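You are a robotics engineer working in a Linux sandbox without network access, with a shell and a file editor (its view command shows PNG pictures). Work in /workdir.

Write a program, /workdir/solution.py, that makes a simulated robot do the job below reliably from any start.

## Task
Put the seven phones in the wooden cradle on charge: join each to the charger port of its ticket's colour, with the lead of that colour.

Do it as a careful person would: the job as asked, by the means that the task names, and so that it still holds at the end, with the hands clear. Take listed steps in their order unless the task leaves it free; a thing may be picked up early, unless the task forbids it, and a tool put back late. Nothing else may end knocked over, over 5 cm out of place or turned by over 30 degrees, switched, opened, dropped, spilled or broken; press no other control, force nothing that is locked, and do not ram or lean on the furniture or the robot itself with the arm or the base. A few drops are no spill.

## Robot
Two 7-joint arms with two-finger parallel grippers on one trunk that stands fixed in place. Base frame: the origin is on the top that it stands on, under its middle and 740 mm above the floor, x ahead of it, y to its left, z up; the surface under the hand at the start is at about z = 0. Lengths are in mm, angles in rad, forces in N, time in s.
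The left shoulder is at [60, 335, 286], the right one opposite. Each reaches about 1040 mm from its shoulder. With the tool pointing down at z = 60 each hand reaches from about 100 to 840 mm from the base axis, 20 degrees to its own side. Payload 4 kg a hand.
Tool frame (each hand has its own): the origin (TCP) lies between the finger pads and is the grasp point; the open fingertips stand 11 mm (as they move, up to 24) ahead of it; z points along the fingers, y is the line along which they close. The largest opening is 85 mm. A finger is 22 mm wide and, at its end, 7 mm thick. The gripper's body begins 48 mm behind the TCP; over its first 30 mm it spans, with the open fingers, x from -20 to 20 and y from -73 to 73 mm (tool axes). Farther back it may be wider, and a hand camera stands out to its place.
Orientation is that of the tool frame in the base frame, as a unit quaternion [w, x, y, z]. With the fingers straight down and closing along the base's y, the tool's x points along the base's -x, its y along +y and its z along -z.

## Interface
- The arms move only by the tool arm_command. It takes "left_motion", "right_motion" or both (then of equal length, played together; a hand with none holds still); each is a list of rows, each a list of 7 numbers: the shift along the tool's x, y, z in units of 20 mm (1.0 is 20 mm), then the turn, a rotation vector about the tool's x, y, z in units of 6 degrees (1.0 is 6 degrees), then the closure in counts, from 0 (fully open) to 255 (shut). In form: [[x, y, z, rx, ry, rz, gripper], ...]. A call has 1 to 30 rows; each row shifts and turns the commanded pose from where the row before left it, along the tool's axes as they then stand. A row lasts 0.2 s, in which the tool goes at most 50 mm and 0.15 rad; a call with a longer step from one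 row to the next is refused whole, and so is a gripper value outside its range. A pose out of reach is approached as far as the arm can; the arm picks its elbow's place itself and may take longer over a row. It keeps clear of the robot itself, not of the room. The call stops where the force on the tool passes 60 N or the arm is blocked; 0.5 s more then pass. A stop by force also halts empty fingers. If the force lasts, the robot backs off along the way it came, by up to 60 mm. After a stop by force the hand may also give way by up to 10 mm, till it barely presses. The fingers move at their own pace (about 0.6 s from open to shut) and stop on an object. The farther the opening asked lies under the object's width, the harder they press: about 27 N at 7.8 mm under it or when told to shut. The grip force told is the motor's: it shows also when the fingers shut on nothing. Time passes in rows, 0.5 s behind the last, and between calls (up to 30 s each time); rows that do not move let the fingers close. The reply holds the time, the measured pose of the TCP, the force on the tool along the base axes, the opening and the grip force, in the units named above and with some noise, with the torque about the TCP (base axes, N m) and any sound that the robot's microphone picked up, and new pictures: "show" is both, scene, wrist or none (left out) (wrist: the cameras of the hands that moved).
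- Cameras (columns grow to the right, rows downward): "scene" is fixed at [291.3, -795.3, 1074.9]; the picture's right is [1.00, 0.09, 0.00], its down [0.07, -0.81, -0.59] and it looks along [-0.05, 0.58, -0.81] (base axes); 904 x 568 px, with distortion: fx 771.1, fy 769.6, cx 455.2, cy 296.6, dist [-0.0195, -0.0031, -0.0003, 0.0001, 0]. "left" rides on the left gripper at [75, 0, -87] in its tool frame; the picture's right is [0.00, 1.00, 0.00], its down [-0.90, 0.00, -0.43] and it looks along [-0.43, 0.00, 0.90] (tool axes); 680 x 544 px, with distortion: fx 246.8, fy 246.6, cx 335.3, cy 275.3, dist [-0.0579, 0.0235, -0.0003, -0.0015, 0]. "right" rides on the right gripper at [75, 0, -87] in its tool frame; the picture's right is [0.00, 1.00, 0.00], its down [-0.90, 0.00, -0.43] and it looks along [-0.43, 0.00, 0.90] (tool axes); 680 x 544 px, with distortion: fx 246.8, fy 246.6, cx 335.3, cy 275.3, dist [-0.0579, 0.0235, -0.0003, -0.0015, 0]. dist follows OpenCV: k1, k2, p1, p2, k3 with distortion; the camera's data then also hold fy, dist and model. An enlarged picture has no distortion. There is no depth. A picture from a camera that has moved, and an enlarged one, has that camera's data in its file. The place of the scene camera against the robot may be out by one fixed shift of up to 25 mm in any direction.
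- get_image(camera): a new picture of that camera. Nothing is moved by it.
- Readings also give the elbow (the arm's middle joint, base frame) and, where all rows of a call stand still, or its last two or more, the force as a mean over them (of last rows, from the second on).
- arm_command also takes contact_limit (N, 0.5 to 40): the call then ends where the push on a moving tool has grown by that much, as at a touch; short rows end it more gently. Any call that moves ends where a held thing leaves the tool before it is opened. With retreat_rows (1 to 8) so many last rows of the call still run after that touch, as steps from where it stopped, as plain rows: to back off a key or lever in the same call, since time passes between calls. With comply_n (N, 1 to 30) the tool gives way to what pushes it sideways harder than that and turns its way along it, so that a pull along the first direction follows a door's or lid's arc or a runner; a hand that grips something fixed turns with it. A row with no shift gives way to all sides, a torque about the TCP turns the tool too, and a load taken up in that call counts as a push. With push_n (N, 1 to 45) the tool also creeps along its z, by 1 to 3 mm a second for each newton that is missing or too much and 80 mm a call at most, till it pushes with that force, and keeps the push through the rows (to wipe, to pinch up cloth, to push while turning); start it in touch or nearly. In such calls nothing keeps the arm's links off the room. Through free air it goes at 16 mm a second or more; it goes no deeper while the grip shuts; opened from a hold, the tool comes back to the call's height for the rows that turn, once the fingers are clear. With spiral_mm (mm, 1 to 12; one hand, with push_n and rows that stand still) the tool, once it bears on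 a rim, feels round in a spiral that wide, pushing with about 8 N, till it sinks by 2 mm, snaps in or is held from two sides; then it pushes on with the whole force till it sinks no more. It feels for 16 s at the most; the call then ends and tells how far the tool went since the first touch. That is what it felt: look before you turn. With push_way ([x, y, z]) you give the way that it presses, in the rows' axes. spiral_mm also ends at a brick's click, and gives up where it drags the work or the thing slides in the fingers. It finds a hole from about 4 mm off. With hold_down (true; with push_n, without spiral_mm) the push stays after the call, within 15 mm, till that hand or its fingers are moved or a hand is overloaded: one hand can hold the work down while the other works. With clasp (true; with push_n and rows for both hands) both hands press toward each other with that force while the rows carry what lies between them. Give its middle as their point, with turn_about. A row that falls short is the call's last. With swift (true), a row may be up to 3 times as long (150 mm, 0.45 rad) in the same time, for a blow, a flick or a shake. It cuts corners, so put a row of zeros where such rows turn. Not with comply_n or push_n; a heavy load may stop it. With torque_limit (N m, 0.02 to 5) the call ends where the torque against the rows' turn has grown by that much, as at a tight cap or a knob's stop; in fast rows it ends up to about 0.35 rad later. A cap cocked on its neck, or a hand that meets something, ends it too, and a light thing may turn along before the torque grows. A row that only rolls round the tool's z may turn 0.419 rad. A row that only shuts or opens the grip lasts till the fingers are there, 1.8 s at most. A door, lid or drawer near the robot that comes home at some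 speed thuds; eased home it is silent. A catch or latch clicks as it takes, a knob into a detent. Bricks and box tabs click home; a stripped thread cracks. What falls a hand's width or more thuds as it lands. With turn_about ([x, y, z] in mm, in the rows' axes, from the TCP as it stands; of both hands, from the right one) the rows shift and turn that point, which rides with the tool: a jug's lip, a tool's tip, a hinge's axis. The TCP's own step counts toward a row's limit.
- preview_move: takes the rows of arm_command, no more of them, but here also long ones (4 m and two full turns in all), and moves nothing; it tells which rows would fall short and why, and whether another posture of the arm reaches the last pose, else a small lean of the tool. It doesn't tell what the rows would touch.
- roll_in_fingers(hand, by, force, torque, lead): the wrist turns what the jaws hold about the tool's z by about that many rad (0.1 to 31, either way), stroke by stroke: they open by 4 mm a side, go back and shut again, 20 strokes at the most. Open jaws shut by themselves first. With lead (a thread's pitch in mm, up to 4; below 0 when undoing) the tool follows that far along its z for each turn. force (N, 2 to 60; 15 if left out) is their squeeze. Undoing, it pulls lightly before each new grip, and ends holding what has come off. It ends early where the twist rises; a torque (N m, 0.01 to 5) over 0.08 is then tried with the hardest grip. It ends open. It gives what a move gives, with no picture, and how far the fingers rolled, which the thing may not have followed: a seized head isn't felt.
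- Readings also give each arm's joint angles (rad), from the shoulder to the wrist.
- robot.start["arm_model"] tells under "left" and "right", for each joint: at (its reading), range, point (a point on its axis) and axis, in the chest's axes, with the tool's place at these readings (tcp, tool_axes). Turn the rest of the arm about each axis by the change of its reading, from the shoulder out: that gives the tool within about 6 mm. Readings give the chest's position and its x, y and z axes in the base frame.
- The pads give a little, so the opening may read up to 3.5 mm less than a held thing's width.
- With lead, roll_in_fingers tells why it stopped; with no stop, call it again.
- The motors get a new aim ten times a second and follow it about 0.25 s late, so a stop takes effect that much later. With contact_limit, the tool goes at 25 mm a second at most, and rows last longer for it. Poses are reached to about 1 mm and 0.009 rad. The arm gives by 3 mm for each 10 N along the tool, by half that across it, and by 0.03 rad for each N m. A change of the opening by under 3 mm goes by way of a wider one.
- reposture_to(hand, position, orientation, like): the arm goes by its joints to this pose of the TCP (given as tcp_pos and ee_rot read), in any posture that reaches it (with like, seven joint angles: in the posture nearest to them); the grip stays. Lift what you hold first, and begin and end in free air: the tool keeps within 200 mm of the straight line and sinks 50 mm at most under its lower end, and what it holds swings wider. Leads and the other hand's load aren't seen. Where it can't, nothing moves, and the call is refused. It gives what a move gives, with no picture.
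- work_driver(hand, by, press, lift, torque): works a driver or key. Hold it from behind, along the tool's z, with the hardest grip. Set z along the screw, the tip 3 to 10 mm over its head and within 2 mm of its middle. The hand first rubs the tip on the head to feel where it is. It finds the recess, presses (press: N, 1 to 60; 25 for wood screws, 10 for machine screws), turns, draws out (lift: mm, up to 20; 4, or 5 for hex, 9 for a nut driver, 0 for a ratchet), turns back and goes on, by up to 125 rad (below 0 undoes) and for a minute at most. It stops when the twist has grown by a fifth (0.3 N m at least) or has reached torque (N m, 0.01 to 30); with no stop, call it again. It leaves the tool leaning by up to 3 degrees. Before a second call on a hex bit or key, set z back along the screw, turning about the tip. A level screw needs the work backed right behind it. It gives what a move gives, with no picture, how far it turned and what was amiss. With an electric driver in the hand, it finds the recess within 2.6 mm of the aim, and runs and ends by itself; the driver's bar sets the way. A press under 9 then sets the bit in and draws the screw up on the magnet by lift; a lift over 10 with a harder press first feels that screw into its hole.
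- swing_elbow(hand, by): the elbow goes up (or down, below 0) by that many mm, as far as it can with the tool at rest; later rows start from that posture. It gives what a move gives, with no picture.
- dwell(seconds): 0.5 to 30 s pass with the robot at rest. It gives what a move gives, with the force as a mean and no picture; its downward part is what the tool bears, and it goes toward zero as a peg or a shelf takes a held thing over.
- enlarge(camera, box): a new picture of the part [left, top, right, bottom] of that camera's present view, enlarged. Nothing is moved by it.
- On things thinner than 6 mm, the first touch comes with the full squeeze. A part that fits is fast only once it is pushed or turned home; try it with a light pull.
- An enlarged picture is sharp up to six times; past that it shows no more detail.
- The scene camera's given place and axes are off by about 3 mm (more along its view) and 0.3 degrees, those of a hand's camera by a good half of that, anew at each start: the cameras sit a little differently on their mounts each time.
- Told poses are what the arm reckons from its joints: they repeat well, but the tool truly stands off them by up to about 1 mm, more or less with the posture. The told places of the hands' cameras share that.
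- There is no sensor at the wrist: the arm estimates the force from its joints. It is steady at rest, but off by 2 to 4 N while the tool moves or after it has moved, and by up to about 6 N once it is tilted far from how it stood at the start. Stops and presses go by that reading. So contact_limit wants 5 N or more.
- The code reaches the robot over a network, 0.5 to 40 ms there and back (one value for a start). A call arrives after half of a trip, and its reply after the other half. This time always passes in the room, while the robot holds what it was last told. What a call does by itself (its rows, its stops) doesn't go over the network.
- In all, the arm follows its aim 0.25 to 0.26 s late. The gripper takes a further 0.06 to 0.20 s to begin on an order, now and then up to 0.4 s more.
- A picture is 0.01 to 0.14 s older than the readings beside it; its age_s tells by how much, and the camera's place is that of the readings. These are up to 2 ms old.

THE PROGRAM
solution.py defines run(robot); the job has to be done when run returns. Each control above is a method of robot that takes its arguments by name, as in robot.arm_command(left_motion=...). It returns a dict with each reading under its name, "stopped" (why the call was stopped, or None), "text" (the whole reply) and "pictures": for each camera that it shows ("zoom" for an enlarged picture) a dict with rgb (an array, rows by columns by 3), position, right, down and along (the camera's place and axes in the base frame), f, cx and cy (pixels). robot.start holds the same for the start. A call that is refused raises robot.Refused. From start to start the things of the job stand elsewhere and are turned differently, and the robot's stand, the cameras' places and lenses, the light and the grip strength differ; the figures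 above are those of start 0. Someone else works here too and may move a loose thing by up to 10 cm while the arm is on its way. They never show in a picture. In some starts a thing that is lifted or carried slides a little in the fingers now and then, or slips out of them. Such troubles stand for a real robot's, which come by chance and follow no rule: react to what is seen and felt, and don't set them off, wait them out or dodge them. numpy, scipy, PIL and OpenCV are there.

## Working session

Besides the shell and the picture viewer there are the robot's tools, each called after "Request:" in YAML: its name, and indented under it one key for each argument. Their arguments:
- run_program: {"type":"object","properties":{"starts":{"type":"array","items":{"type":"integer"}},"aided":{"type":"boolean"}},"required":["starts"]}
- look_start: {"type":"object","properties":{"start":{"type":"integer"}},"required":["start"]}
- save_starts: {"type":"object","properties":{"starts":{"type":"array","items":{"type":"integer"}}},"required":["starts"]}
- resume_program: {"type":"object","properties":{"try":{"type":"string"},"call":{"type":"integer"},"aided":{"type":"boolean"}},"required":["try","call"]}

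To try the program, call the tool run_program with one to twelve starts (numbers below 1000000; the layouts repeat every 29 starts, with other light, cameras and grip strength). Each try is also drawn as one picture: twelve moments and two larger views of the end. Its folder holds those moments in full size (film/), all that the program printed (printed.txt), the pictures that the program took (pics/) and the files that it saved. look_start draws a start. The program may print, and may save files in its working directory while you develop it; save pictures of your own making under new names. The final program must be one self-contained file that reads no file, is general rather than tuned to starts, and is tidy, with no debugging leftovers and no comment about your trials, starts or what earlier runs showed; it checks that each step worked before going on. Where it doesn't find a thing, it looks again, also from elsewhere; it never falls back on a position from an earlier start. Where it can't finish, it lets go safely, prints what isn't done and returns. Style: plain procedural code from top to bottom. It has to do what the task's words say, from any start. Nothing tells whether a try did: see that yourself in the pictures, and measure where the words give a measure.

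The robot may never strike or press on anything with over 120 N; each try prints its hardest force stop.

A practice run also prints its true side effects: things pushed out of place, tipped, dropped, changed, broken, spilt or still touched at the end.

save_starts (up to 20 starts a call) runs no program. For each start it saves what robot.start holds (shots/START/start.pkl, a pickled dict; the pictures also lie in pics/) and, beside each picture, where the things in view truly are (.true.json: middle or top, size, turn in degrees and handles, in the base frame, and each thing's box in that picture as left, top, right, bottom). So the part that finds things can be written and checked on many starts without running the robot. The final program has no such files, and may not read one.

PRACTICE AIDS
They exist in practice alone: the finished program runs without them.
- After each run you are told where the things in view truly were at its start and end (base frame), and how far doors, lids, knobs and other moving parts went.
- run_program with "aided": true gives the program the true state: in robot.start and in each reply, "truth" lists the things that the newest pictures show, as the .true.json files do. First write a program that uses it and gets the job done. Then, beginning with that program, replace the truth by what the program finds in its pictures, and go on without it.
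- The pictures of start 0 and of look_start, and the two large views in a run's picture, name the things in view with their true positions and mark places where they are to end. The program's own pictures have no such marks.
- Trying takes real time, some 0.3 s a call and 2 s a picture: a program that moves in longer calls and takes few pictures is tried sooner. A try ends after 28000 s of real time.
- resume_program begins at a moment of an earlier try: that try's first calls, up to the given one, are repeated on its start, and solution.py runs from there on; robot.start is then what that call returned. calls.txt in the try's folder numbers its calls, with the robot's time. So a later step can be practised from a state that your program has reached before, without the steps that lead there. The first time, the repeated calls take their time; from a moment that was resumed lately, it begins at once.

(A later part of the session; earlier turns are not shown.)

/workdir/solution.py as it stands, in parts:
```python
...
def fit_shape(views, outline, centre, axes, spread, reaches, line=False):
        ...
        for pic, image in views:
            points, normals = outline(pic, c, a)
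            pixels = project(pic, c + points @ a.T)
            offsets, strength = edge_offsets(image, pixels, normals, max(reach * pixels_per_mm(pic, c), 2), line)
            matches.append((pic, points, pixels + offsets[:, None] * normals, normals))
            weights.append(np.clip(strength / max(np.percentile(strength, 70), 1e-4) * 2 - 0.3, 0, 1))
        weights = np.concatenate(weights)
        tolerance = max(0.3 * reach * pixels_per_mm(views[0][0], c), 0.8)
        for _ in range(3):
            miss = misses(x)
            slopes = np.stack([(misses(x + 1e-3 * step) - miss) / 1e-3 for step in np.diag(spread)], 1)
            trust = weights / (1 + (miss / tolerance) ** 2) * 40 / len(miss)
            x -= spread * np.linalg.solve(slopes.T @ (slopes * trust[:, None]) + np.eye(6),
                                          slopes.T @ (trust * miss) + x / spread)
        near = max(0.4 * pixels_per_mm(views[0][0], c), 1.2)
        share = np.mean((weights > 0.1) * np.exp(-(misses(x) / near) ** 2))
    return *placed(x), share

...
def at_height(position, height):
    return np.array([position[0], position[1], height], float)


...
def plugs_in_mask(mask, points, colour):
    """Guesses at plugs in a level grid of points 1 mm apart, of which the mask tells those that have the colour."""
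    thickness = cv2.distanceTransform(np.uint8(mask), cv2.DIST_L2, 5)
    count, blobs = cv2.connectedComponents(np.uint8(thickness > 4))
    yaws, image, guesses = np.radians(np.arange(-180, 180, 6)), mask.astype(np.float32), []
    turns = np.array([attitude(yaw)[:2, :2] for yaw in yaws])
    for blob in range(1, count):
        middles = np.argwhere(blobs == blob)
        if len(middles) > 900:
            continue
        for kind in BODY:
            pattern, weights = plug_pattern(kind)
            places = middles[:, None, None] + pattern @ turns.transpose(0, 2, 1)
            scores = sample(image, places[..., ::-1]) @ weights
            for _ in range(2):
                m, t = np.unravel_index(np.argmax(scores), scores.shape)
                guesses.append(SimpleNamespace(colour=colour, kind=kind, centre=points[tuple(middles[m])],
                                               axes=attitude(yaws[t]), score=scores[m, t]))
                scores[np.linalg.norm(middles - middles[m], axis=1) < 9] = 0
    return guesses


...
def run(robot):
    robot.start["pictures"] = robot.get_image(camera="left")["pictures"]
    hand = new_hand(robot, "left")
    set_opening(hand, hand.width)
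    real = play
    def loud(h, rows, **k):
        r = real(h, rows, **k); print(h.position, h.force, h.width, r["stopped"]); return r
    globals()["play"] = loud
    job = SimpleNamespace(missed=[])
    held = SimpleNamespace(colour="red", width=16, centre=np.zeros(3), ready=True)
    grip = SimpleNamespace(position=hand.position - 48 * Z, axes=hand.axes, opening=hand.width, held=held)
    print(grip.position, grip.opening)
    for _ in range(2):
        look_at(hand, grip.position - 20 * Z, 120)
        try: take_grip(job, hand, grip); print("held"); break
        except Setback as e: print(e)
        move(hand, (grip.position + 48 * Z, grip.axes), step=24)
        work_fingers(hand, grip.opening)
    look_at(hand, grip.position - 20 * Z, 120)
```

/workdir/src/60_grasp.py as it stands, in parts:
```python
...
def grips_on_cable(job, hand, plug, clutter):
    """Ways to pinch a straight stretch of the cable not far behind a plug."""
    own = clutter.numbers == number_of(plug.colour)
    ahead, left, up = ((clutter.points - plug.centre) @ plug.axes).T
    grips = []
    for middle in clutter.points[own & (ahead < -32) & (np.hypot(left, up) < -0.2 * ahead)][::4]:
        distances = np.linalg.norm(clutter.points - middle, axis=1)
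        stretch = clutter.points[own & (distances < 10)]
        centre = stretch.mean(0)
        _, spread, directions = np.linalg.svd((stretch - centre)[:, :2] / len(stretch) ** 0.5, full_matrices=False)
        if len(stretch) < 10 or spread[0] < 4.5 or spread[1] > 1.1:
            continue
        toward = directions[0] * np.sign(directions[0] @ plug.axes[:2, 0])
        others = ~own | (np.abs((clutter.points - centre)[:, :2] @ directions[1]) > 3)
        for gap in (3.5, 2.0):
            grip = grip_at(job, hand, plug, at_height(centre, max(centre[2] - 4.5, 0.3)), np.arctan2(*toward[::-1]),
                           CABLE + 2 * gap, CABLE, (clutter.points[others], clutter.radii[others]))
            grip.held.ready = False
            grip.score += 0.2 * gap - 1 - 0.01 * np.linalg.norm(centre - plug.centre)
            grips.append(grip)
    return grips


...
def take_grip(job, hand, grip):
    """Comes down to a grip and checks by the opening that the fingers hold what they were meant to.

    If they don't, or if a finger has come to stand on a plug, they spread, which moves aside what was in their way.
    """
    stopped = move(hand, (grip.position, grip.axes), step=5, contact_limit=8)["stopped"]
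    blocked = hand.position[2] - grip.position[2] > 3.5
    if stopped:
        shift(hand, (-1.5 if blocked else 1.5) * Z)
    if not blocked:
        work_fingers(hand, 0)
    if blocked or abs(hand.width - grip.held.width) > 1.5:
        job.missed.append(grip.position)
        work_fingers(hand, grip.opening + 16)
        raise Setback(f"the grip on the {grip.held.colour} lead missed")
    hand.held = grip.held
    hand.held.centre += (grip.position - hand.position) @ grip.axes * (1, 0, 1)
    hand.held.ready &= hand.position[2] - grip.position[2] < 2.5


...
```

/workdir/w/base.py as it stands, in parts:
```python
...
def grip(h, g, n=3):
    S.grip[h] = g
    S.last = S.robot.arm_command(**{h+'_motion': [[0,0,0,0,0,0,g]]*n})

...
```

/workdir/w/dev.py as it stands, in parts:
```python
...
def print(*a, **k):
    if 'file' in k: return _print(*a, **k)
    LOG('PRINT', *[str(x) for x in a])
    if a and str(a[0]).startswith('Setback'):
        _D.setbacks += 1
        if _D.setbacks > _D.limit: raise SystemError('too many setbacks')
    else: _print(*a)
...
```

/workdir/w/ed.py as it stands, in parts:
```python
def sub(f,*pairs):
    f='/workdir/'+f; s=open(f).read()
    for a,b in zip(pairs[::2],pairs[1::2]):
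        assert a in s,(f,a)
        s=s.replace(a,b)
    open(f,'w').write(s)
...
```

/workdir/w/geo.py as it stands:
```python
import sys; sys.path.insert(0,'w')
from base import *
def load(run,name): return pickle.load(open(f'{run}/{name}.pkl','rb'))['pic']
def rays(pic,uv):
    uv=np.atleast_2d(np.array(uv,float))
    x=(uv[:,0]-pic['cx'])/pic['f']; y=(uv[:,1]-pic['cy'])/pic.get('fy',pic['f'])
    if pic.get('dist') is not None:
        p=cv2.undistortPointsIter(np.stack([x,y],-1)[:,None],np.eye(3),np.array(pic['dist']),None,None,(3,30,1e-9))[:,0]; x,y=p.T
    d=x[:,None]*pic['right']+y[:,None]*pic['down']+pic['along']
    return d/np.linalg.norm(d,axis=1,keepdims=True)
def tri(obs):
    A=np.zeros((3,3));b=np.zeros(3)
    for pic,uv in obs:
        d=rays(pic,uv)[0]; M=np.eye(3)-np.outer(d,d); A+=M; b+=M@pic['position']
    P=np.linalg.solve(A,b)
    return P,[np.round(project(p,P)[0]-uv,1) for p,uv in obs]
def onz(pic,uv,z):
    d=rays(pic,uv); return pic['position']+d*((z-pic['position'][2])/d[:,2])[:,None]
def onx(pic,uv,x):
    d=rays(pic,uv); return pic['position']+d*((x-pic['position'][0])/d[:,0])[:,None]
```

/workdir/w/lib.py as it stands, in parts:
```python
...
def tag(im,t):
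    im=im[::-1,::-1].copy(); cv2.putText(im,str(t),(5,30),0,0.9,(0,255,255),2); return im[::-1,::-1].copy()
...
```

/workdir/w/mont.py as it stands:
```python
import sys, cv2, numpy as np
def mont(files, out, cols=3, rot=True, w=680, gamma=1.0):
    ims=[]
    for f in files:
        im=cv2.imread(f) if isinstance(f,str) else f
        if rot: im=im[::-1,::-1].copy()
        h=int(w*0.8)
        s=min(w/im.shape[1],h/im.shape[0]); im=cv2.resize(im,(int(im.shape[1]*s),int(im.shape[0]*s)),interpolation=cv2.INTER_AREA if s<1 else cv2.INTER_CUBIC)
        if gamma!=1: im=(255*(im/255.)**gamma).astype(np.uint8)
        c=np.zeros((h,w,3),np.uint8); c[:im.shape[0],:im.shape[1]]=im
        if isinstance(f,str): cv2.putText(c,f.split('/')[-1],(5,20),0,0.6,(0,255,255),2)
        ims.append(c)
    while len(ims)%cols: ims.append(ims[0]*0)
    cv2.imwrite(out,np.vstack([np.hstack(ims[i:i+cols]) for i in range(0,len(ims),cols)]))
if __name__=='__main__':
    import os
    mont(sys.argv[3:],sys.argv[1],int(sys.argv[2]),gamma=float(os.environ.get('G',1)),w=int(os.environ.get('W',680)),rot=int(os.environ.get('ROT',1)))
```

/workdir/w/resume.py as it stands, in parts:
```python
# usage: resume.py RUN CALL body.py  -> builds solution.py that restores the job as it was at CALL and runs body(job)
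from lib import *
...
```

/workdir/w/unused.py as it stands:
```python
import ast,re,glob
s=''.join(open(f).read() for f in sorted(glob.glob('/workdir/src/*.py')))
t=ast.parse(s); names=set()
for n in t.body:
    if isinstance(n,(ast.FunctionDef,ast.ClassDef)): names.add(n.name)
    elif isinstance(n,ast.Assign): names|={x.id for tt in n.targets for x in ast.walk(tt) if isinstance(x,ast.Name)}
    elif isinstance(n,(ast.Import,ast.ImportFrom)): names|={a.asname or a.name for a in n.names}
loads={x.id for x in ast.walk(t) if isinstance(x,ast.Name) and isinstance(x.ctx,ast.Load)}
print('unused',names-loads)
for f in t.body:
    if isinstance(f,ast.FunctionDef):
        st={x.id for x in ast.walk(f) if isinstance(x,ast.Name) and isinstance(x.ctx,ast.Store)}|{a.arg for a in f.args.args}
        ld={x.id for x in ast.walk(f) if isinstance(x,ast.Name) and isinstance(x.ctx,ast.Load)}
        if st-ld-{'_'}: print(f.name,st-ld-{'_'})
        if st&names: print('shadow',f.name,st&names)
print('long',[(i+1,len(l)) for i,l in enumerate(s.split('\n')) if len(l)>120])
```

Request:
resume_program:
  try: "036_start181"
  call: 421

```text
start 181: the program ran to its end; ended at 700 s after 14 calls; force stops 1, the hardest at 60 N; side effects: none; picture: runs/039_start181/film.png
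truly, at the start (base frame, mm): blue charging lead middle [234.0, 1.0, 2.0]; blue wide plug middle [330.0, 23.0, 4.0], turned -89.0 degrees; blue narrow plug middle [329.0, -17.0, 4.0], turned -89.0 degrees; yellow charging lead middle [266.0, 114.0, 3.0]; yellow wide plug middle [331.0, 187.0, 4.0], turned -54.0 degrees; yellow narrow plug middle [353.0, 154.0, 4.0], turned -53.0 degrees; red charging lead middle [249.0, 89.0, 4.0]; red wide plug middle [344.0, 76.0, 5.0], turned -108.0 degrees; red narrow plug middle [338.0, 60.0, 4.0], turned -98.0 degrees; white charging lead middle [198.0, -150.0, 2.0]; white wide plug middle [295.0, -138.0, 4.0], turned -95.0 degrees; white narrow plug middle [290.0, -178.0, 4.0], turned -95.0 degrees; green charging lead middle [279.0, -211.0, 2.0]; green wide plug middle [364.0, -161.0, 4.0], turned -79.0 degrees; green narrow plug middle [371.0, -200.0, 4.0], turned -79.0 degrees; purple charging lead middle [265.0, -88.0, 2.0]
truly, at the end (base frame, mm): red charging lead middle [579.0, 319.0, 4.0]; red wide plug middle [556.0, 426.0, 5.0], turned -11.0 degrees; red narrow plug middle [673.0, 380.0, 4.0], turned -40.0 degrees; green charging lead middle [536.0, 316.0, 2.0]; green wide plug middle [500.0, 410.0, 4.0], turned -3.0 degrees; green narrow plug middle [540.0, 408.0, 4.0], turned 7.0 degrees; purple charging lead middle [428.0, 312.0, 2.0]; purple wide plug middle [407.0, 410.0, 4.0], turned 0.0 degrees; purple narrow plug middle [462.0, 402.0, 4.0], turned -7.0 degrees; orange charging lead middle [280.0, -284.0, 2.0]; orange wide plug middle [367.0, -241.0, 4.0], turned -75.0 degrees; orange narrow plug middle [376.0, -280.0, 4.0], turned -75.0 degrees; copper-backed display middle [263.0, -545.0, 15.0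], turned -90.0 degrees; ribbed midframe middle [263.0, -455.0, 16.0], turned -90.0 degrees; blue-ticket handset middle [539.0, 158.0, 73.0], turned -90.0 degrees; housing parts board middle [335.0, -500.0, 7.0], turned -90.0 degrees
[571.6 412.6  27.4] 22.6
[571.6 411.9  30.6] [-0.5  1.5  7.1] 22.6 None
[572.4 411.5  32.1] [-2.2  0.6  8.9] 0.0 None
[572.3 411.5  32.2] [-0.9  0.4  2.3] 38.6 None
the grip on the red lead missed
[570.3 414.3  71.2] [-0.3  2.3  1.8] 38.6 None
[570.3 413.2  71.2] [0.8 1.8 1.3] 22.6 None
[572.3 412.9  32.1] [0.3 2.6 2.1] 22.6 stopped in row 9 (left hand): the force on the tool changed by as much as was asked; the commanded pose now lies on the row's line, as far along as the tool got
[572.4 412.9  32. ] [0.3 1.8 3.6] 22.6 None
[572.7 412.5  30.8] [1.1 0.5 3.3] 38.6 None
the grip on the red lead missed
[571.  413.9  75. ] [-1.   1.6  1.5] 38.6 None
[571.1 414.   74.9] [-1.3  1.9  1.6] 22.6 None
```

```bash
cd /workdir && python3 - <<'E'
import sys; sys.path.insert(0,'w')
from ed import *
for f in ('src/60_grasp.py','solution.py'):
    sub(f,'grip.position[2] > 3.5','grip.position[2] > 2','''    hand.held.ready &= hand.position[2] - grip.position[2] < 2.5
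''','','or if a finger has come to stand on a plug, they','or if a finger has come to stand on something, they')
sub('solution.py','hand.position - 48 * Z, axes','at_height(hand.position, 28.3), axes','range(2):\n        look_at','range(3):\n        look_at')
E
python3 w/unused.py
```

```text
unused {'run'}
long []
```

Request:
resume_program:
  try: "036_start181"
  call: 421

```text
start 181: the program ran to its end; ended at 704 s after 17 calls; force stops 0; side effects: none; picture: runs/040_start181/film.png
truly, at the start (base frame, mm): blue charging lead middle [234.0, 1.0, 2.0]; blue wide plug middle [330.0, 23.0, 4.0], turned -89.0 degrees; blue narrow plug middle [329.0, -17.0, 4.0], turned -89.0 degrees; yellow charging lead middle [266.0, 114.0, 3.0]; yellow wide plug middle [331.0, 187.0, 4.0], turned -54.0 degrees; yellow narrow plug middle [353.0, 154.0, 4.0], turned -53.0 degrees; red charging lead middle [249.0, 89.0, 4.0]; red wide plug middle [344.0, 76.0, 5.0], turned -108.0 degrees; red narrow plug middle [338.0, 60.0, 4.0], turned -98.0 degrees; white charging lead middle [198.0, -150.0, 2.0]; white wide plug middle [295.0, -138.0, 4.0], turned -95.0 degrees; white narrow plug middle [290.0, -178.0, 4.0], turned -95.0 degrees; green charging lead middle [279.0, -211.0, 2.0]; green wide plug middle [364.0, -161.0, 4.0], turned -79.0 degrees; green narrow plug middle [371.0, -200.0, 4.0], turned -79.0 degrees; purple charging lead middle [265.0, -88.0, 2.0]
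truly, at the end (base frame, mm): red charging lead middle [582.0, 317.0, 4.0]; red wide plug middle [575.0, 421.0, 5.0], turned -20.0 degrees; red narrow plug middle [672.0, 379.0, 4.0], turned -41.0 degrees; green charging lead middle [538.0, 315.0, 2.0]; green wide plug middle [501.0, 410.0, 4.0], turned -2.0 degrees; green narrow plug middle [556.0, 407.0, 4.0], turned -1.0 degrees; purple charging lead middle [428.0, 312.0, 2.0]; purple wide plug middle [407.0, 410.0, 4.0], turned 0.0 degrees; purple narrow plug middle [462.0, 402.0, 4.0], turned -7.0 degrees; orange charging lead middle [280.0, -284.0, 2.0]; orange wide plug middle [367.0, -241.0, 4.0], turned -75.0 degrees; orange narrow plug middle [376.0, -280.0, 4.0], turned -75.0 degrees; copper-backed display middle [263.0, -545.0, 15.0], turned -90.0 degrees; ribbed midframe middle [263.0, -455.0, 16.0], turned -90.0 degrees; blue-ticket handset middle [539.0, 158.0, 73.0], turned -90.0 degrees; housing parts board middle [335.0, -500.0, 7.0], turned -90.0 degrees
[571.6 412.6  28.3] 22.6
[571.9 412.4  30.7] [-0.4  2.2  5.9] 22.6 None
[570.8 412.4  29.5] [-1.2  2.3  4.1] 38.6 None
the grip on the red lead missed
[572.2 412.9  75.8] [-0.5  1.1  0.7] 38.6 None
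[572.2 412.9  75.7] [0.2 0.5 1.8] 22.6 None
[572.1 412.3  30.4] [0.  0.2 5. ] 22.6 None
[572.2 412.1  29.1] [ 0.1 -0.4  2. ] 38.6 None
the grip on the red lead missed
[571.2 412.3  76.8] [0.  2.7 1.1] 38.6 None
[571.2 412.2  76.6] [0.3 1.8 1.7] 22.6 None
[571.3 412.3  30.6] [-2.6  0.1  7.3] 23.0 None
[571.2 412.2  30.7] [-1.3  0.8  2. ] 38.6 None
the grip on the red lead missed
[571.  413.1  73.4] [0.4 2.6 2.1] 38.6 None
[571.2 413.1  73.4] [1.7 2.5 1.3] 22.6 None
```

```bash
cd /workdir && python3 - <<'E'
import glob,re
for f in sorted(glob.glob('runs/0[123]*_start*/log.txt')):
    L=open(f).read().split('\n'); out=[]; last=None
    for i,l in enumerate(L):
        if 'plan_grip' in l and 'width=' in l: last=l
        m=re.search(r'picked w ([\d.]+)',l)
        if m and float(m.group(1))<6: out.append(m.group(1))
        if 'lead missed' in l and last and 'width=3.6' in last: out.append('MISS(%s z%s)'%(l.split()[0],re.search(r'position=\[([^\]]*)\]',last).group(1).split()[2]))
    if out: print(f[5:17],*out)
E
```

```text
019_start58/ 3.20 4.40
019_start62/ 2.80 2.40 MISS(#792 z30.2) MISS(#811 z44.2) 2.80 2.40 2.80 2.40
019_start96/ 2.90 5.00 2.50 2.90 2.50 2.50 2.90 5.00
020_start0/l 3.10 3.10 3.10 3.10 2.80 3.10
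020_start1/l 3.20 3.20 2.40 2.80 3.20
020_start3/l 3.20 3.20 3.20 3.20 2.70 3.20
020_start4/l 2.80 3.10 3.10 3.60 3.10 2.50
020_start5/l 3.20 3.20 3.60 3.20 2.80 3.20
020_start7/l 3.20 3.20 2.30 2.90
022_start102 3.10 3.10
022_start107 3.20
022_start108 3.10 3.10 2.90 2.40
025_start109 3.20 3.20
025_start110 2.70 2.70 MISS(#305 z26.59) MISS(#322 z25.9) MISS(#339 z26.25) 2.40 2.70
025_start112 2.90 2.90 MISS(#184 z25.98) 2.50
025_start115 3.20
025_start117 3.20
025_start118 3.10 3.10
026_start122 3.00
026_start123 2.30
026_start124 3.10
026_start126 3.10
026_start127 3.10 2.90 2.90 2.90 2.90 MISS(#884 z24.2)
026_start128 3.20 3.20
026_start130 2.90
029_start127 2.90 2.90
031_start137 3.00 2.20
031_start140 3.10
031_start142 3.10 3.10
032_start144 2.80
032_start151 2.80 2.80
032_start156 3.10 2.90 2.90 2.90 3.10 2.90
032_start166 2.80 2.40
032_start171 3.20 MISS(#147 z27.23)
035_start167 2.70
```

```bash
cd /workdir && grep -n "CABLE" src/*.py | cut -c1-170; python3 - <<'E'
import sys; sys.path.insert(0,'w')
from lib import *
L=[]
for run,face,y in (('036_start179',350,-220),('036_start180',400,-120),('036_start178',350,-170)):
    fs=sorted(glob.glob(f'/workdir/runs/{run}/pics/*_zoom.png'),key=lambda f:-int(os.path.basename(f).split('_')[0]))[:14]
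    def d(f):
        j=json.load(open(f[:-4]+'.json')); return np.linalg.norm(np.array(j['position'])[:2]-(face-50,y))
    f=min(fs,key=d); L.append(tag(cv2.imread(f),run))
mont(L,'/workdir/w/m.png',3,w=600,gamma=0.7)
E
```

```text
src/00_head.py:28:CABLE = 3.6
src/60_grasp.py:84:                           CABLE + 2 * gap, CABLE, (clutter.points[others], clutter.radii[others]))
src/60_grasp.py:107:        grip.score += 6 * (job.leads[grip.held.colour].twisted and grip.held.width == CABLE)
src/60_grasp.py:147:    aside += (hand.held.width == CABLE) * (70 if hand.held.kind == "wide" else -85)
src/90_run.py:59:    job.leads[colour].twisted &= best.held.width != CABLE
src/90_run.py:67:    spread = SPREAD + 24 * (hand.held.width == CABLE)
```

View /workdir/w/m.png

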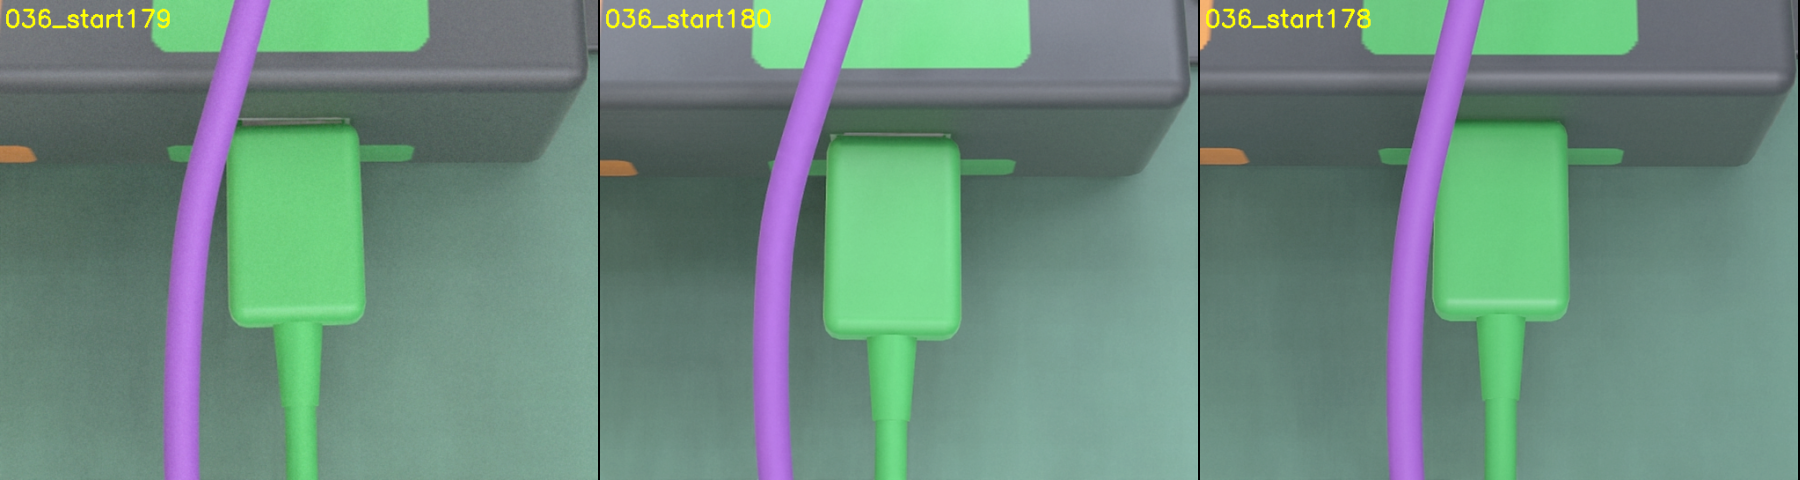

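```bash
cd /workdir && python3 - <<'E'
import sys; sys.path.insert(0,'w')
from ed import *
sub('src/00_head.py','CABLE = 3.6\n','# The opening that the fingers read with a cable pinched between them.\nCABLE = 3.0\n')
sub('src/60_grasp.py','for gap in (3.5, 2.0):','for gap in (3.8, 2.3):')
E
python3 w/unused.py; w/build.sh
```

```text
unused {'run'}
long []
1458 solution.py
```

Request:
run_program:
  starts: [184,185,186,187,188,189,190,191,192,193,194,210]

```text
start 184: the program ran to its end; ended at 1040 s after 614 calls; force stops 0; side effects: none; picture: runs/041_start184/film.png
truly, at the start (base frame, mm): blue charging lead middle [219.0, 115.0, 3.0]; blue wide plug middle [316.0, 122.0, 5.0], turned -98.0 degrees; blue narrow plug middle [312.0, 86.0, 4.0], turned -97.0 degrees; yellow charging lead middle [208.0, 274.0, 2.0]; yellow wide plug middle [303.0, 296.0, 4.0], turned -89.0 degrees; yellow narrow plug middle [303.0, 256.0, 4.0], turned -89.0 degrees; red charging lead middle [265.0, 167.0, 2.0]; red wide plug middle [349.0, 218.0, 4.0], turned -71.0 degrees; red narrow plug middle [360.0, 179.0, 4.0], turned -71.0 degrees; white charging lead middle [195.0, -53.0, 3.0]; white wide plug middle [290.0, -33.0, 4.0], turned -90.0 degrees; white narrow plug middle [289.0, -73.0, 4.0], turned -91.0 degrees; green charging lead middle [268.0, -67.0, 2.0]; green wide plug middle [366.0, -64.0, 4.0], turned -100.0 degrees; green narrow plug middle [357.0, -103.0, 4.0], turned -100.0 degrees; purple charging lead middle [258.0, -8.0, 2.0]
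truly, at the end (base frame, mm): blue charging lead middle [345.0, 208.0, 51.0]; blue wide plug middle [389.0, 130.0, 26.0], turned -90.0 degrees; blue narrow plug middle [458.0, 258.0, 73.0], turned -90.0 degrees; yellow charging lead middle [352.0, 153.0, 29.0]; yellow wide plug middle [389.0, 180.0, 26.0], turned -90.0 degrees; yellow narrow plug middle [458.0, 182.0, 73.0], turned -90.0 degrees; red charging lead middle [343.0, 85.0, 59.0]; red wide plug middle [388.0, 30.0, 27.0], turned -90.0 degrees; red narrow plug middle [458.0, 106.0, 73.0], turned -90.0 degrees; white charging lead middle [350.0, 39.0, 29.0]; white wide plug middle [388.0, 80.0, 26.0], turned -90.0 degrees; white narrow plug middle [457.0, 29.0, 74.0], turned -90.0 degrees; green charging lead middle [342.0, -70.0, 62.0]; green wide plug middle [389.0, -120.0, 26.0], turned -90.0 degrees; green narrow plug middle [458.0, -46.0, 73.0], turned -90.0 degrees; purple charging lead middle [343.0, -80.0, 34.0]

start 185: the program ran to its end; ended at 1259 s after 722 calls; force stops 0; side effects: none; picture: runs/041_start185/film.png
truly, at the start (base frame, mm): blue charging lead middle [253.0, 97.0, 2.0]; blue wide plug middle [348.0, 120.0, 4.0], turned -88.0 degrees; blue narrow plug middle [348.0, 80.0, 4.0], turned -88.0 degrees; yellow charging lead middle [264.0, 275.0, 3.0]; yellow wide plug middle [358.0, 303.0, 4.0], turned -86.0 degrees; yellow narrow plug middle [358.0, 264.0, 4.0], turned -86.0 degrees; red charging lead middle [265.0, 221.0, 3.0]; red wide plug middle [361.0, 215.0, 5.0], turned -106.0 degrees; red narrow plug middle [352.0, 176.0, 4.0], turned -106.0 degrees; white charging lead middle [270.0, -50.0, 2.0]; white wide plug middle [365.0,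 -27.0, 4.0], turned -89.0 degrees; white narrow plug middle [365.0, -69.0, 4.0], turned -89.0 degrees; green charging lead middle [276.0, -73.0, 6.0]; green wide plug middle [366.0, -101.0, 5.0], turned -113.0 degrees; green narrow plug middle [365.0, -53.0, 5.0], turned -71.0 degrees; purple charging lead middle [272.0, 32.0, 2.0]
truly, at the end (base frame, mm): blue charging lead middle [345.0, 208.0, 51.0]; blue wide plug middle [388.0, 130.0, 26.0], turned -90.0 degrees; blue narrow plug middle [458.0, 258.0, 73.0], turned -90.0 degrees; yellow charging lead middle [352.0, 153.0, 29.0]; yellow wide plug middle [388.0, 180.0, 26.0], turned -90.0 degrees; yellow narrow plug middle [458.0, 182.0, 73.0], turned -90.0 degrees; red charging lead middle [341.0, 82.0, 59.0]; red wide plug middle [389.0, 30.0, 26.0], turned -90.0 degrees; red narrow plug middle [458.0, 106.0, 73.0], turned -90.0 degrees; white charging lead middle [349.0, 39.0, 27.0]; white wide plug middle [388.0, 80.0, 26.0], turned -90.0 degrees; white narrow plug middle [457.0, 30.0, 73.0], turned -90.0 degrees; green charging lead middle [350.0, -70.0, 68.0]; green wide plug middle [389.0, -120.0, 26.0], turned 90.0 degrees; green narrow plug middle [458.0, -46.0, 73.0], turned 90.0 degrees; purple charging lead middle [340.0, -84.0, 33.0]

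start 186: the program ran to its end; ended at 1024 s after 608 calls; force stops 0; side effects: none; picture: runs/041_start186/film.png
truly, at the start (base frame, mm): blue charging lead middle [202.0, 148.0, 2.0]; blue wide plug middle [296.0, 121.0, 4.0], turned -118.0 degrees; blue narrow plug middle [277.0, 86.0, 4.0], turned -118.0 degrees; yellow charging lead middle [276.0, 301.0, 2.0]; yellow wide plug middle [371.0, 325.0, 4.0], turned -88.0 degrees; yellow narrow plug middle [371.0, 285.0, 4.0], turned -88.0 degrees; red charging lead middle [275.0, 154.0, 5.0]; red wide plug middle [371.0, 156.0, 4.0], turned -97.0 degrees; red narrow plug middle [365.0, 116.0, 4.0], turned -97.0 degrees; white charging lead middle [204.0, -55.0, 2.0]; white wide plug middle [296.0, -22.0, 4.0], turned -82.0 degrees; white narrow plug middle [300.0, -62.0, 4.0], turned -82.0 degrees; green charging lead middle [276.0, -90.0, 2.0]; green wide plug middle [371.0, -61.0, 4.0], turned -92.0 degrees; green narrow plug middle [368.0, -101.0, 4.0], turned -92.0 degrees; purple charging lead middle [277.0, 6.0, 2.0]
truly, at the end (base frame, mm): blue charging lead middle [345.0, 208.0, 51.0]; blue wide plug middle [389.0, 130.0, 26.0], turned -90.0 degrees; blue narrow plug middle [458.0, 258.0, 73.0], turned -90.0 degrees; yellow charging lead middle [351.0, 153.0, 29.0]; yellow wide plug middle [389.0, 180.0, 26.0], turned -90.0 degrees; yellow narrow plug middle [458.0, 182.0, 73.0], turned -90.0 degrees; red charging lead middle [342.0, 88.0, 58.0]; red wide plug middle [388.0, 30.0, 26.0], turned -90.0 degrees; red narrow plug middle [458.0, 106.0, 73.0], turned -90.0 degrees; white charging lead middle [350.0, 39.0, 27.0]; white wide plug middle [388.0, 80.0,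 25.0], turned -90.0 degrees; white narrow plug middle [457.0, 30.0, 74.0], turned -90.0 degrees; green charging lead middle [344.0, -85.0, 68.0]; green wide plug middle [389.0, -120.0, 26.0], turned -90.0 degrees; green narrow plug middle [458.0, -46.0, 73.0], turned -90.0 degrees; purple charging lead middle [341.0, -89.0, 32.0]

start 187: the program ran to its end; ended at 944 s after 559 calls; force stops 0; side effects: none; picture: runs/041_start187/film.png
truly, at the start (base frame, mm): blue charging lead middle [200.0, 156.0, 2.0]; blue wide plug middle [295.0, 176.0, 4.0], turned -90.0 degrees; blue narrow plug middle [294.0, 136.0, 4.0], turned -90.0 degrees; yellow charging lead middle [241.0, 400.0, 2.0]; yellow wide plug middle [330.0, 359.0, 4.0], turned -127.0 degrees; yellow narrow plug middle [305.0, 327.0, 4.0], turned -127.0 degrees; red charging lead middle [206.0, 254.0, 2.0]; red wide plug middle [303.0, 262.0, 4.0], turned -97.0 degrees; red narrow plug middle [297.0, 222.0, 4.0], turned -97.0 degrees; white charging lead middle [224.0, 7.0, 2.0]; white wide plug middle [321.0, 20.0, 4.0], turned -94.0 degrees; white narrow plug middle [316.0, -20.0, 4.0], turned -94.0 degrees; green charging lead middle [203.0, -82.0, 2.0]; green wide plug middle [296.0, -53.0, 4.0], turned -85.0 degrees; green narrow plug middle [298.0, -93.0, 4.0], turned -85.0 degrees; purple charging lead middle [199.0, 73.0, 2.0]
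truly, at the end (base frame, mm): blue charging lead middle [295.0, 258.0, 50.0]; blue wide plug middle [338.0, 180.0, 26.0], turned -90.0 degrees; blue narrow plug middle [408.0, 309.0, 73.0], turned -90.0 degrees; yellow charging lead middle [301.0, 203.0, 29.0]; yellow wide plug middle [338.0, 230.0, 26.0], turned -90.0 degrees; yellow narrow plug middle [407.0, 232.0, 73.0], turned -90.0 degrees; red charging lead middle [293.0, 135.0, 57.0]; red wide plug middle [338.0, 80.0, 26.0], turned -90.0 degrees; red narrow plug middle [407.0, 156.0, 73.0], turned -90.0 degrees; white charging lead middle [300.0, 89.0, 29.0]; white wide plug middle [338.0, 130.0, 26.0], turned -90.0 degrees; white narrow plug middle [407.0, 80.0, 74.0], turned -90.0 degrees; green charging lead middle [292.0, -21.0, 62.0]; green wide plug middle [339.0, -70.0, 26.0], turned -90.0 degrees; green narrow plug middle [408.0, 4.0, 73.0], turned -90.0 degrees; purple charging lead middle [291.0, -33.0, 31.0]

start 188: the program ran to its end; ended at 975 s after 562 calls; force stops 0; side effects: none; picture: runs/041_start188/film.png
truly, at the start (base frame, mm): blue charging lead middle [250.0, 206.0, 2.0]; blue wide plug middle [344.0, 230.0, 4.0], turned -87.0 degrees; blue narrow plug middle [345.0, 190.0, 4.0], turned -87.0 degrees; yellow charging lead middle [281.0, 346.0, 3.0]; yellow wide plug middle [362.0, 409.0, 4.0], turned -59.0 degrees; yellow narrow plug middle [367.0, 373.0, 4.0], turned -57.0 degrees; red charging lead middle [259.0, 287.0, 3.0]; red wide plug middle [349.0, 298.0, 5.0], turned -99.0 degrees; red narrow plug middle [358.0, 271.0, 4.0], turned -91.0 degrees; white charging lead middle [189.0, 70.0, 2.0]; white wide plug middle [286.0, 76.0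, 4.0], turned -98.0 degrees; white narrow plug middle [280.0, 37.0, 4.0], turned -98.0 degrees; green charging lead middle [182.0, 8.0, 2.0]; green wide plug middle [279.0, -4.0, 4.0], turned -109.0 degrees; green narrow plug middle [265.0, -42.0, 4.0], turned -109.0 degrees; purple charging lead middle [227.0, 148.0, 2.0]
truly, at the end (base frame, mm): blue charging lead middle [345.0, 308.0, 51.0]; blue wide plug middle [389.0, 230.0, 26.0], turned -90.0 degrees; blue narrow plug middle [458.0, 358.0, 73.0], turned -90.0 degrees; yellow charging lead middle [352.0, 253.0, 29.0]; yellow wide plug middle [389.0, 280.0, 26.0], turned -90.0 degrees; yellow narrow plug middle [458.0, 282.0, 73.0], turned -90.0 degrees; red charging lead middle [342.0, 184.0, 58.0]; red wide plug middle [388.0, 130.0, 26.0], turned -90.0 degrees; red narrow plug middle [458.0, 206.0, 73.0], turned -90.0 degrees; white charging lead middle [350.0, 139.0, 28.0]; white wide plug middle [388.0, 180.0, 26.0], turned -90.0 degrees; white narrow plug middle [457.0, 129.0, 74.0], turned -90.0 degrees; green charging lead middle [342.0, 30.0, 62.0]; green wide plug middle [389.0, -20.0, 26.0], turned -90.0 degrees; green narrow plug middle [458.0, 54.0, 73.0], turned -90.0 degrees; purple charging lead middle [341.0, 17.0, 30.0]

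start 189: the program ran to its end; ended at 1210 s after 752 calls; force stops 0; side effects: charge phone green tipped; picture: runs/041_start189/film.png
truly, at the start (base frame, mm): blue charging lead middle [282.0, 97.0, 2.0]; blue wide plug middle [377.0, 74.0, 4.0], turned -115.0 degrees; blue narrow plug middle [359.0, 39.0, 4.0], turned -115.0 degrees; yellow charging lead middle [183.0, 216.0, 2.0]; yellow wide plug middle [280.0, 225.0, 4.0], turned -97.0 degrees; yellow narrow plug middle [274.0, 185.0, 4.0], turned -97.0 degrees; red charging lead middle [277.0, 150.0, 4.0]; red wide plug middle [358.0, 209.0, 4.0], turned -74.0 degrees; red narrow plug middle [368.0, 170.0, 4.0], turned -74.0 degrees; white charging lead middle [197.0, -116.0, 2.0]; white wide plug middle [284.0, -72.0, 4.0], turned -74.0 degrees; white narrow plug middle [293.0, -110.0, 4.0], turned -74.0 degrees; green charging lead middle [269.0, -164.0, 2.0]; green wide plug middle [361.0, -130.0, 4.0], turned -82.0 degrees; green narrow plug middle [365.0, -170.0, 4.0], turned -82.0 degrees; purple charging lead middle [252.0, -25.0, 2.0]
truly, at the end (base frame, mm): blue charging lead middle [345.0, 158.0, 51.0]; blue wide plug middle [389.0, 80.0, 26.0], turned -90.0 degrees; blue narrow plug middle [458.0, 208.0, 73.0], turned -90.0 degrees; yellow charging lead middle [351.0, 103.0, 29.0]; yellow wide plug middle [388.0, 130.0, 26.0], turned -90.0 degrees; yellow narrow plug middle [458.0, 132.0, 73.0], turned -90.0 degrees; red charging lead middle [343.0, 23.0, 66.0]; red wide plug middle [389.0, -20.0, 26.0], turned -90.0 degrees; red narrow plug middle [458.0, 56.0, 73.0], turned -90.0 degrees; white charging lead middle [350.0, -11.0, 28.0]; white wide plug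 middle [388.0, 30.0, 26.0], turned -90.0 degrees; white narrow plug middle [457.0, -20.0, 74.0], turned -90.0 degrees; green charging lead middle [198.0, -341.0, 33.0]; green wide plug middle [244.0, -388.0, 22.0], turned -3.0 degrees; green narrow plug middle [198.0, -197.0, 7.0], turned 133.0 degrees; purple charging lead middle [348.0, -132.0, 31.0]
too many setbacks

start 190: the program ran to its end; ended at 965 s after 566 calls; force stops 0; side effects: none; picture: runs/041_start190/film.png
truly, at the start (base frame, mm): blue charging lead middle [177.0, 158.0, 3.0]; blue wide plug middle [272.0, 179.0, 5.0], turned -91.0 degrees; blue narrow plug middle [272.0, 137.0, 4.0], turned -91.0 degrees; yellow charging lead middle [234.0, 336.0, 2.0]; yellow wide plug middle [320.0, 381.0, 4.0], turned -75.0 degrees; yellow narrow plug middle [330.0, 342.0, 4.0], turned -75.0 degrees; red charging lead middle [240.0, 208.0, 2.0]; red wide plug middle [308.0, 279.0, 4.0], turned -56.0 degrees; red narrow plug middle [329.0, 244.0, 4.0], turned -56.0 degrees; white charging lead middle [196.0, -8.0, 2.0]; white wide plug middle [288.0, 27.0, 4.0], turned -78.0 degrees; white narrow plug middle [290.0, -12.0, 4.0], turned -80.0 degrees; green charging lead middle [181.0, -89.0, 2.0]; green wide plug middle [269.0, -59.0, 4.0], turned -81.0 degrees; green narrow plug middle [280.0, -96.0, 4.0], turned -87.0 degrees; purple charging lead middle [200.0, 80.0, 2.0]
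truly, at the end (base frame, mm): blue charging lead middle [295.0, 258.0, 50.0]; blue wide plug middle [338.0, 180.0, 26.0], turned -90.0 degrees; blue narrow plug middle [408.0, 308.0, 73.0], turned -90.0 degrees; yellow charging lead middle [301.0, 203.0, 29.0]; yellow wide plug middle [338.0, 230.0, 26.0], turned -90.0 degrees; yellow narrow plug middle [407.0, 233.0, 73.0], turned -90.0 degrees; red charging lead middle [293.0, 135.0, 58.0]; red wide plug middle [339.0, 80.0, 26.0], turned -90.0 degrees; red narrow plug middle [408.0, 156.0, 73.0], turned -90.0 degrees; white charging lead middle [295.0, 93.0, 28.0]; white wide plug middle [338.0, 130.0, 26.0], turned -90.0 degrees; white narrow plug middle [408.0, 80.0, 73.0], turned -90.0 degrees; green charging lead middle [292.0, -23.0, 64.0]; green wide plug middle [339.0, -70.0, 26.0], turned -90.0 degrees; green narrow plug middle [408.0, 4.0, 73.0], turned -90.0 degrees; purple charging lead middle [290.0, -32.0, 33.0]

start 191: the program ran to its end; ended at 1005 s after 583 calls; force stops 0; side effects: none; picture: runs/041_start191/film.png
truly, at the start (base frame, mm): blue charging lead middle [265.0, 9.0, 2.0]; blue wide plug middle [362.0, 22.0, 4.0], turned -94.0 degrees; blue narrow plug middle [358.0, -18.0, 4.0], turned -94.0 degrees; yellow charging lead middle [279.0, 153.0, 2.0]; yellow wide plug middle [361.0, 195.0, 4.0], turned -64.0 degrees; yellow narrow plug middle [378.0, 158.0, 4.0], turned -64.0 degrees; red charging lead middle [198.0, 112.0, 2.0]; red wide plug middle [296.0, 108.0, 4.0], turned -104.0 degrees; red narrow plug middle [285.0, 69.0, 4.0], turned -104.0 degrees; white charging lead middle [270.0, -165.0, 2.0]; white wide plug middle [360.0, -125.0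, 4.0], turned -78.0 degrees; white narrow plug middle [367.0, -165.0, 4.0], turned -78.0 degrees; green charging lead middle [182.0, -233.0, 2.0]; green wide plug middle [275.0, -203.0, 4.0], turned -84.0 degrees; green narrow plug middle [277.0, -243.0, 4.0], turned -84.0 degrees; purple charging lead middle [250.0, -70.0, 2.0]
truly, at the end (base frame, mm): blue charging lead middle [344.0, 108.0, 49.0]; blue wide plug middle [389.0, 30.0, 26.0], turned -90.0 degrees; blue narrow plug middle [458.0, 158.0, 73.0], turned -90.0 degrees; yellow charging lead middle [336.0, 82.0, 61.0]; yellow wide plug middle [388.0, 80.0, 26.0], turned -90.0 degrees; yellow narrow plug middle [458.0, 82.0, 73.0], turned -90.0 degrees; red charging lead middle [343.0, -15.0, 56.0]; red wide plug middle [389.0, -70.0, 26.0], turned -90.0 degrees; red narrow plug middle [458.0, 6.0, 73.0], turned -90.0 degrees; white charging lead middle [345.0, -57.0, 27.0]; white wide plug middle [389.0, -20.0, 26.0], turned -90.0 degrees; white narrow plug middle [458.0, -69.0, 73.0], turned -90.0 degrees; green charging lead middle [342.0, -173.0, 63.0]; green wide plug middle [389.0, -220.0, 26.0], turned -90.0 degrees; green narrow plug middle [458.0, -146.0, 73.0], turned -90.0 degrees; purple charging lead middle [341.0, -183.0, 31.0]

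start 192: the program ran to its end; ended at 1182 s after 683 calls; force stops 0; side effects: none; picture: runs/041_start192/film.png
truly, at the start (base frame, mm): blue charging lead middle [277.0, 107.0, 2.0]; blue wide plug middle [374.0, 121.0, 4.0], turned -93.0 degrees; blue narrow plug middle [370.0, 81.0, 4.0], turned -93.0 degrees; yellow charging lead middle [241.0, 283.0, 4.0]; yellow wide plug middle [333.0, 319.0, 4.0], turned -81.0 degrees; yellow narrow plug middle [338.0, 268.0, 4.0], turned -86.0 degrees; red charging lead middle [261.0, 232.0, 2.0]; red wide plug middle [357.0, 228.0, 4.0], turned -105.0 degrees; red narrow plug middle [349.0, 189.0, 4.0], turned -105.0 degrees; white charging lead middle [271.0, -44.0, 2.0]; white wide plug middle [368.0, -30.0, 4.0], turned -94.0 degrees; white narrow plug middle [364.0, -70.0, 4.0], turned -94.0 degrees; green charging lead middle [186.0, -72.0, 2.0]; green wide plug middle [279.0, -100.0, 4.0], turned -119.0 degrees; green narrow plug middle [259.0, -134.0, 4.0], turned -119.0 degrees; purple charging lead middle [205.0, 46.0, 2.0]
truly, at the end (base frame, mm): blue charging lead middle [340.0, 211.0, 45.0]; blue wide plug middle [388.0, 130.0, 26.0], turned 90.0 degrees; blue narrow plug middle [458.0, 258.0, 73.0], turned 90.0 degrees; yellow charging lead middle [351.0, 153.0, 29.0]; yellow wide plug middle [388.0, 180.0, 26.0], turned -90.0 degrees; yellow narrow plug middle [458.0, 182.0, 73.0], turned -90.0 degrees; red charging lead middle [343.0, 85.0, 58.0]; red wide plug middle [389.0, 30.0, 26.0], turned -90.0 degrees; red narrow plug middle [458.0, 106.0, 73.0], turned -90.0 degrees; white charging lead middle [345.0, 43.0, 28.0]; white wide plug middle [388.0, 80.0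, 26.0], turned -90.0 degrees; white narrow plug middle [458.0, 30.0, 73.0], turned -90.0 degrees; green charging lead middle [342.0, -70.0, 60.0]; green wide plug middle [389.0, -120.0, 26.0], turned -90.0 degrees; green narrow plug middle [458.0, -46.0, 73.0], turned -90.0 degrees; purple charging lead middle [342.0, -83.0, 30.0]

start 193: the program ran to its end; ended at 1021 s after 592 calls; force stops 0; side effects: none; picture: runs/041_start193/film.png
truly, at the start (base frame, mm): blue charging lead middle [199.0, 67.0, 3.0]; blue wide plug middle [295.0, 71.0, 5.0], turned -99.0 degrees; blue narrow plug middle [289.0, 34.0, 4.0], turned -99.0 degrees; yellow charging lead middle [169.0, 243.0, 2.0]; yellow wide plug middle [264.0, 265.0, 4.0], turned -88.0 degrees; yellow narrow plug middle [264.0, 225.0, 4.0], turned -88.0 degrees; red charging lead middle [232.0, 112.0, 3.0]; red wide plug middle [314.0, 167.0, 4.0], turned -66.0 degrees; red narrow plug middle [326.0, 131.0, 4.0], turned -67.0 degrees; white charging lead middle [175.0, -111.0, 2.0]; white wide plug middle [267.0, -79.0, 4.0], turned -83.0 degrees; white narrow plug middle [271.0, -119.0, 4.0], turned -83.0 degrees; green charging lead middle [197.0, -197.0, 2.0]; green wide plug middle [286.0, -155.0, 4.0], turned -77.0 degrees; green narrow plug middle [294.0, -194.0, 4.0], turned -77.0 degrees; purple charging lead middle [206.0, -16.0, 2.0]
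truly, at the end (base frame, mm): blue charging lead middle [295.0, 158.0, 49.0]; blue wide plug middle [339.0, 80.0, 26.0], turned -90.0 degrees; blue narrow plug middle [408.0, 208.0, 73.0], turned -90.0 degrees; yellow charging lead middle [301.0, 103.0, 29.0]; yellow wide plug middle [339.0, 130.0, 26.0], turned -90.0 degrees; yellow narrow plug middle [408.0, 132.0, 73.0], turned -90.0 degrees; red charging lead middle [293.0, 35.0, 58.0]; red wide plug middle [339.0, -20.0, 26.0], turned -90.0 degrees; red narrow plug middle [408.0, 56.0, 73.0], turned -90.0 degrees; white charging lead middle [295.0, -7.0, 28.0]; white wide plug middle [339.0, 30.0, 26.0], turned -90.0 degrees; white narrow plug middle [407.0, -20.0, 73.0], turned -90.0 degrees; green charging lead middle [291.0, -124.0, 61.0]; green wide plug middle [338.0, -171.0, 25.0], turned -89.0 degrees; green narrow plug middle [408.0, -96.0, 73.0], turned -90.0 degrees; purple charging lead middle [290.0, -132.0, 32.0]

start 194: the program ran to its end; ended at 1124 s after 658 calls; force stops 0; side effects: none; picture: runs/041_start194/film.png
truly, at the start (base frame, mm): blue charging lead middle [159.0, -7.0, 2.0]; blue wide plug middle [251.0, 25.0, 4.0], turned -83.0 degrees; blue narrow plug middle [255.0, -15.0, 4.0], turned -83.0 degrees; yellow charging lead middle [214.0, 188.0, 2.0]; yellow wide plug middle [312.0, 183.0, 4.0], turned -105.0 degrees; yellow narrow plug middle [300.0, 145.0, 4.0], turned -105.0 degrees; red charging lead middle [234.0, 55.0, 2.0]; red wide plug middle [326.0, 87.0, 4.0], turned -83.0 degrees; red narrow plug middle [330.0, 47.0, 4.0], turned -83.0 degrees; white charging lead middle [203.0, -158.0, 2.0]; white wide plug middle [295.0,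 -123.0, 4.0], turned -81.0 degrees; white narrow plug middle [299.0, -163.0, 4.0], turned -81.0 degrees; green charging lead middle [216.0, -253.0, 2.0]; green wide plug middle [301.0, -204.0, 4.0], turned -72.0 degrees; green narrow plug middle [312.0, -243.0, 4.0], turned -72.0 degrees; purple charging lead middle [215.0, -45.0, 2.0]
truly, at the end (base frame, mm): blue charging lead middle [295.0, 108.0, 51.0]; blue wide plug middle [339.0, 30.0, 26.0], turned -90.0 degrees; blue narrow plug middle [408.0, 158.0, 73.0], turned -90.0 degrees; yellow charging lead middle [301.0, 53.0, 29.0]; yellow wide plug middle [338.0, 80.0, 26.0], turned -90.0 degrees; yellow narrow plug middle [408.0, 82.0, 73.0], turned -90.0 degrees; red charging lead middle [293.0, -15.0, 58.0]; red wide plug middle [339.0, -70.0, 26.0], turned -90.0 degrees; red narrow plug middle [408.0, 6.0, 73.0], turned -90.0 degrees; white charging lead middle [300.0, -61.0, 28.0]; white wide plug middle [339.0, -20.0, 26.0], turned -90.0 degrees; white narrow plug middle [407.0, -70.0, 74.0], turned -90.0 degrees; green charging lead middle [292.0, -167.0, 59.0]; green wide plug middle [339.0, -220.0, 26.0], turned -90.0 degrees; green narrow plug middle [408.0, -146.0, 73.0], turned -90.0 degrees; purple charging lead middle [305.0, -197.0, 27.0]

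start 210: the program ran to its end; ended at 1071 s after 632 calls; force stops 0; side effects: none; picture: runs/041_start210/film.png
truly, at the start (base frame, mm): blue charging lead middle [234.0, 1.0, 2.0]; blue wide plug middle [330.0, 23.0, 4.0], turned -89.0 degrees; blue narrow plug middle [329.0, -17.0, 4.0], turned -89.0 degrees; yellow charging lead middle [266.0, 114.0, 3.0]; yellow wide plug middle [331.0, 187.0, 4.0], turned -54.0 degrees; yellow narrow plug middle [353.0, 154.0, 4.0], turned -53.0 degrees; red charging lead middle [249.0, 89.0, 4.0]; red wide plug middle [344.0, 76.0, 5.0], turned -108.0 degrees; red narrow plug middle [338.0, 60.0, 4.0], turned -99.0 degrees; white charging lead middle [198.0, -150.0, 2.0]; white wide plug middle [294.0, -138.0, 4.0], turned -95.0 degrees; white narrow plug middle [290.0, -178.0, 4.0], turned -95.0 degrees; green charging lead middle [279.0, -212.0, 2.0]; green wide plug middle [364.0, -161.0, 4.0], turned -79.0 degrees; green narrow plug middle [370.0, -200.0, 4.0], turned -79.0 degrees; purple charging lead middle [265.0, -88.0, 2.0]
truly, at the end (base frame, mm): blue charging lead middle [345.0, 108.0, 51.0]; blue wide plug middle [389.0, 30.0, 26.0], turned -90.0 degrees; blue narrow plug middle [458.0, 158.0, 73.0], turned -90.0 degrees; yellow charging lead middle [351.0, 53.0, 29.0]; yellow wide plug middle [389.0, 80.0, 26.0], turned -90.0 degrees; yellow narrow plug middle [458.0, 81.0, 73.0], turned -90.0 degrees; red charging lead middle [342.0, -16.0, 59.0]; red wide plug middle [389.0, -70.0, 26.0], turned -90.0 degrees; red narrow plug middle [458.0, 6.0, 73.0], turned -90.0 degrees; white charging lead middle [344.0, -55.0, 30.0]; white wide plug middle [389.0, -20.0, 26.0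], turned -90.0 degrees; white narrow plug middle [458.0, -70.0, 73.0], turned -91.0 degrees; green charging lead middle [344.0, -180.0, 64.0]; green wide plug middle [389.0, -220.0, 26.0], turned -90.0 degrees; green narrow plug middle [457.0, -146.0, 73.0], turned -90.0 degrees; purple charging lead middle [340.0, -188.0, 34.0]
```

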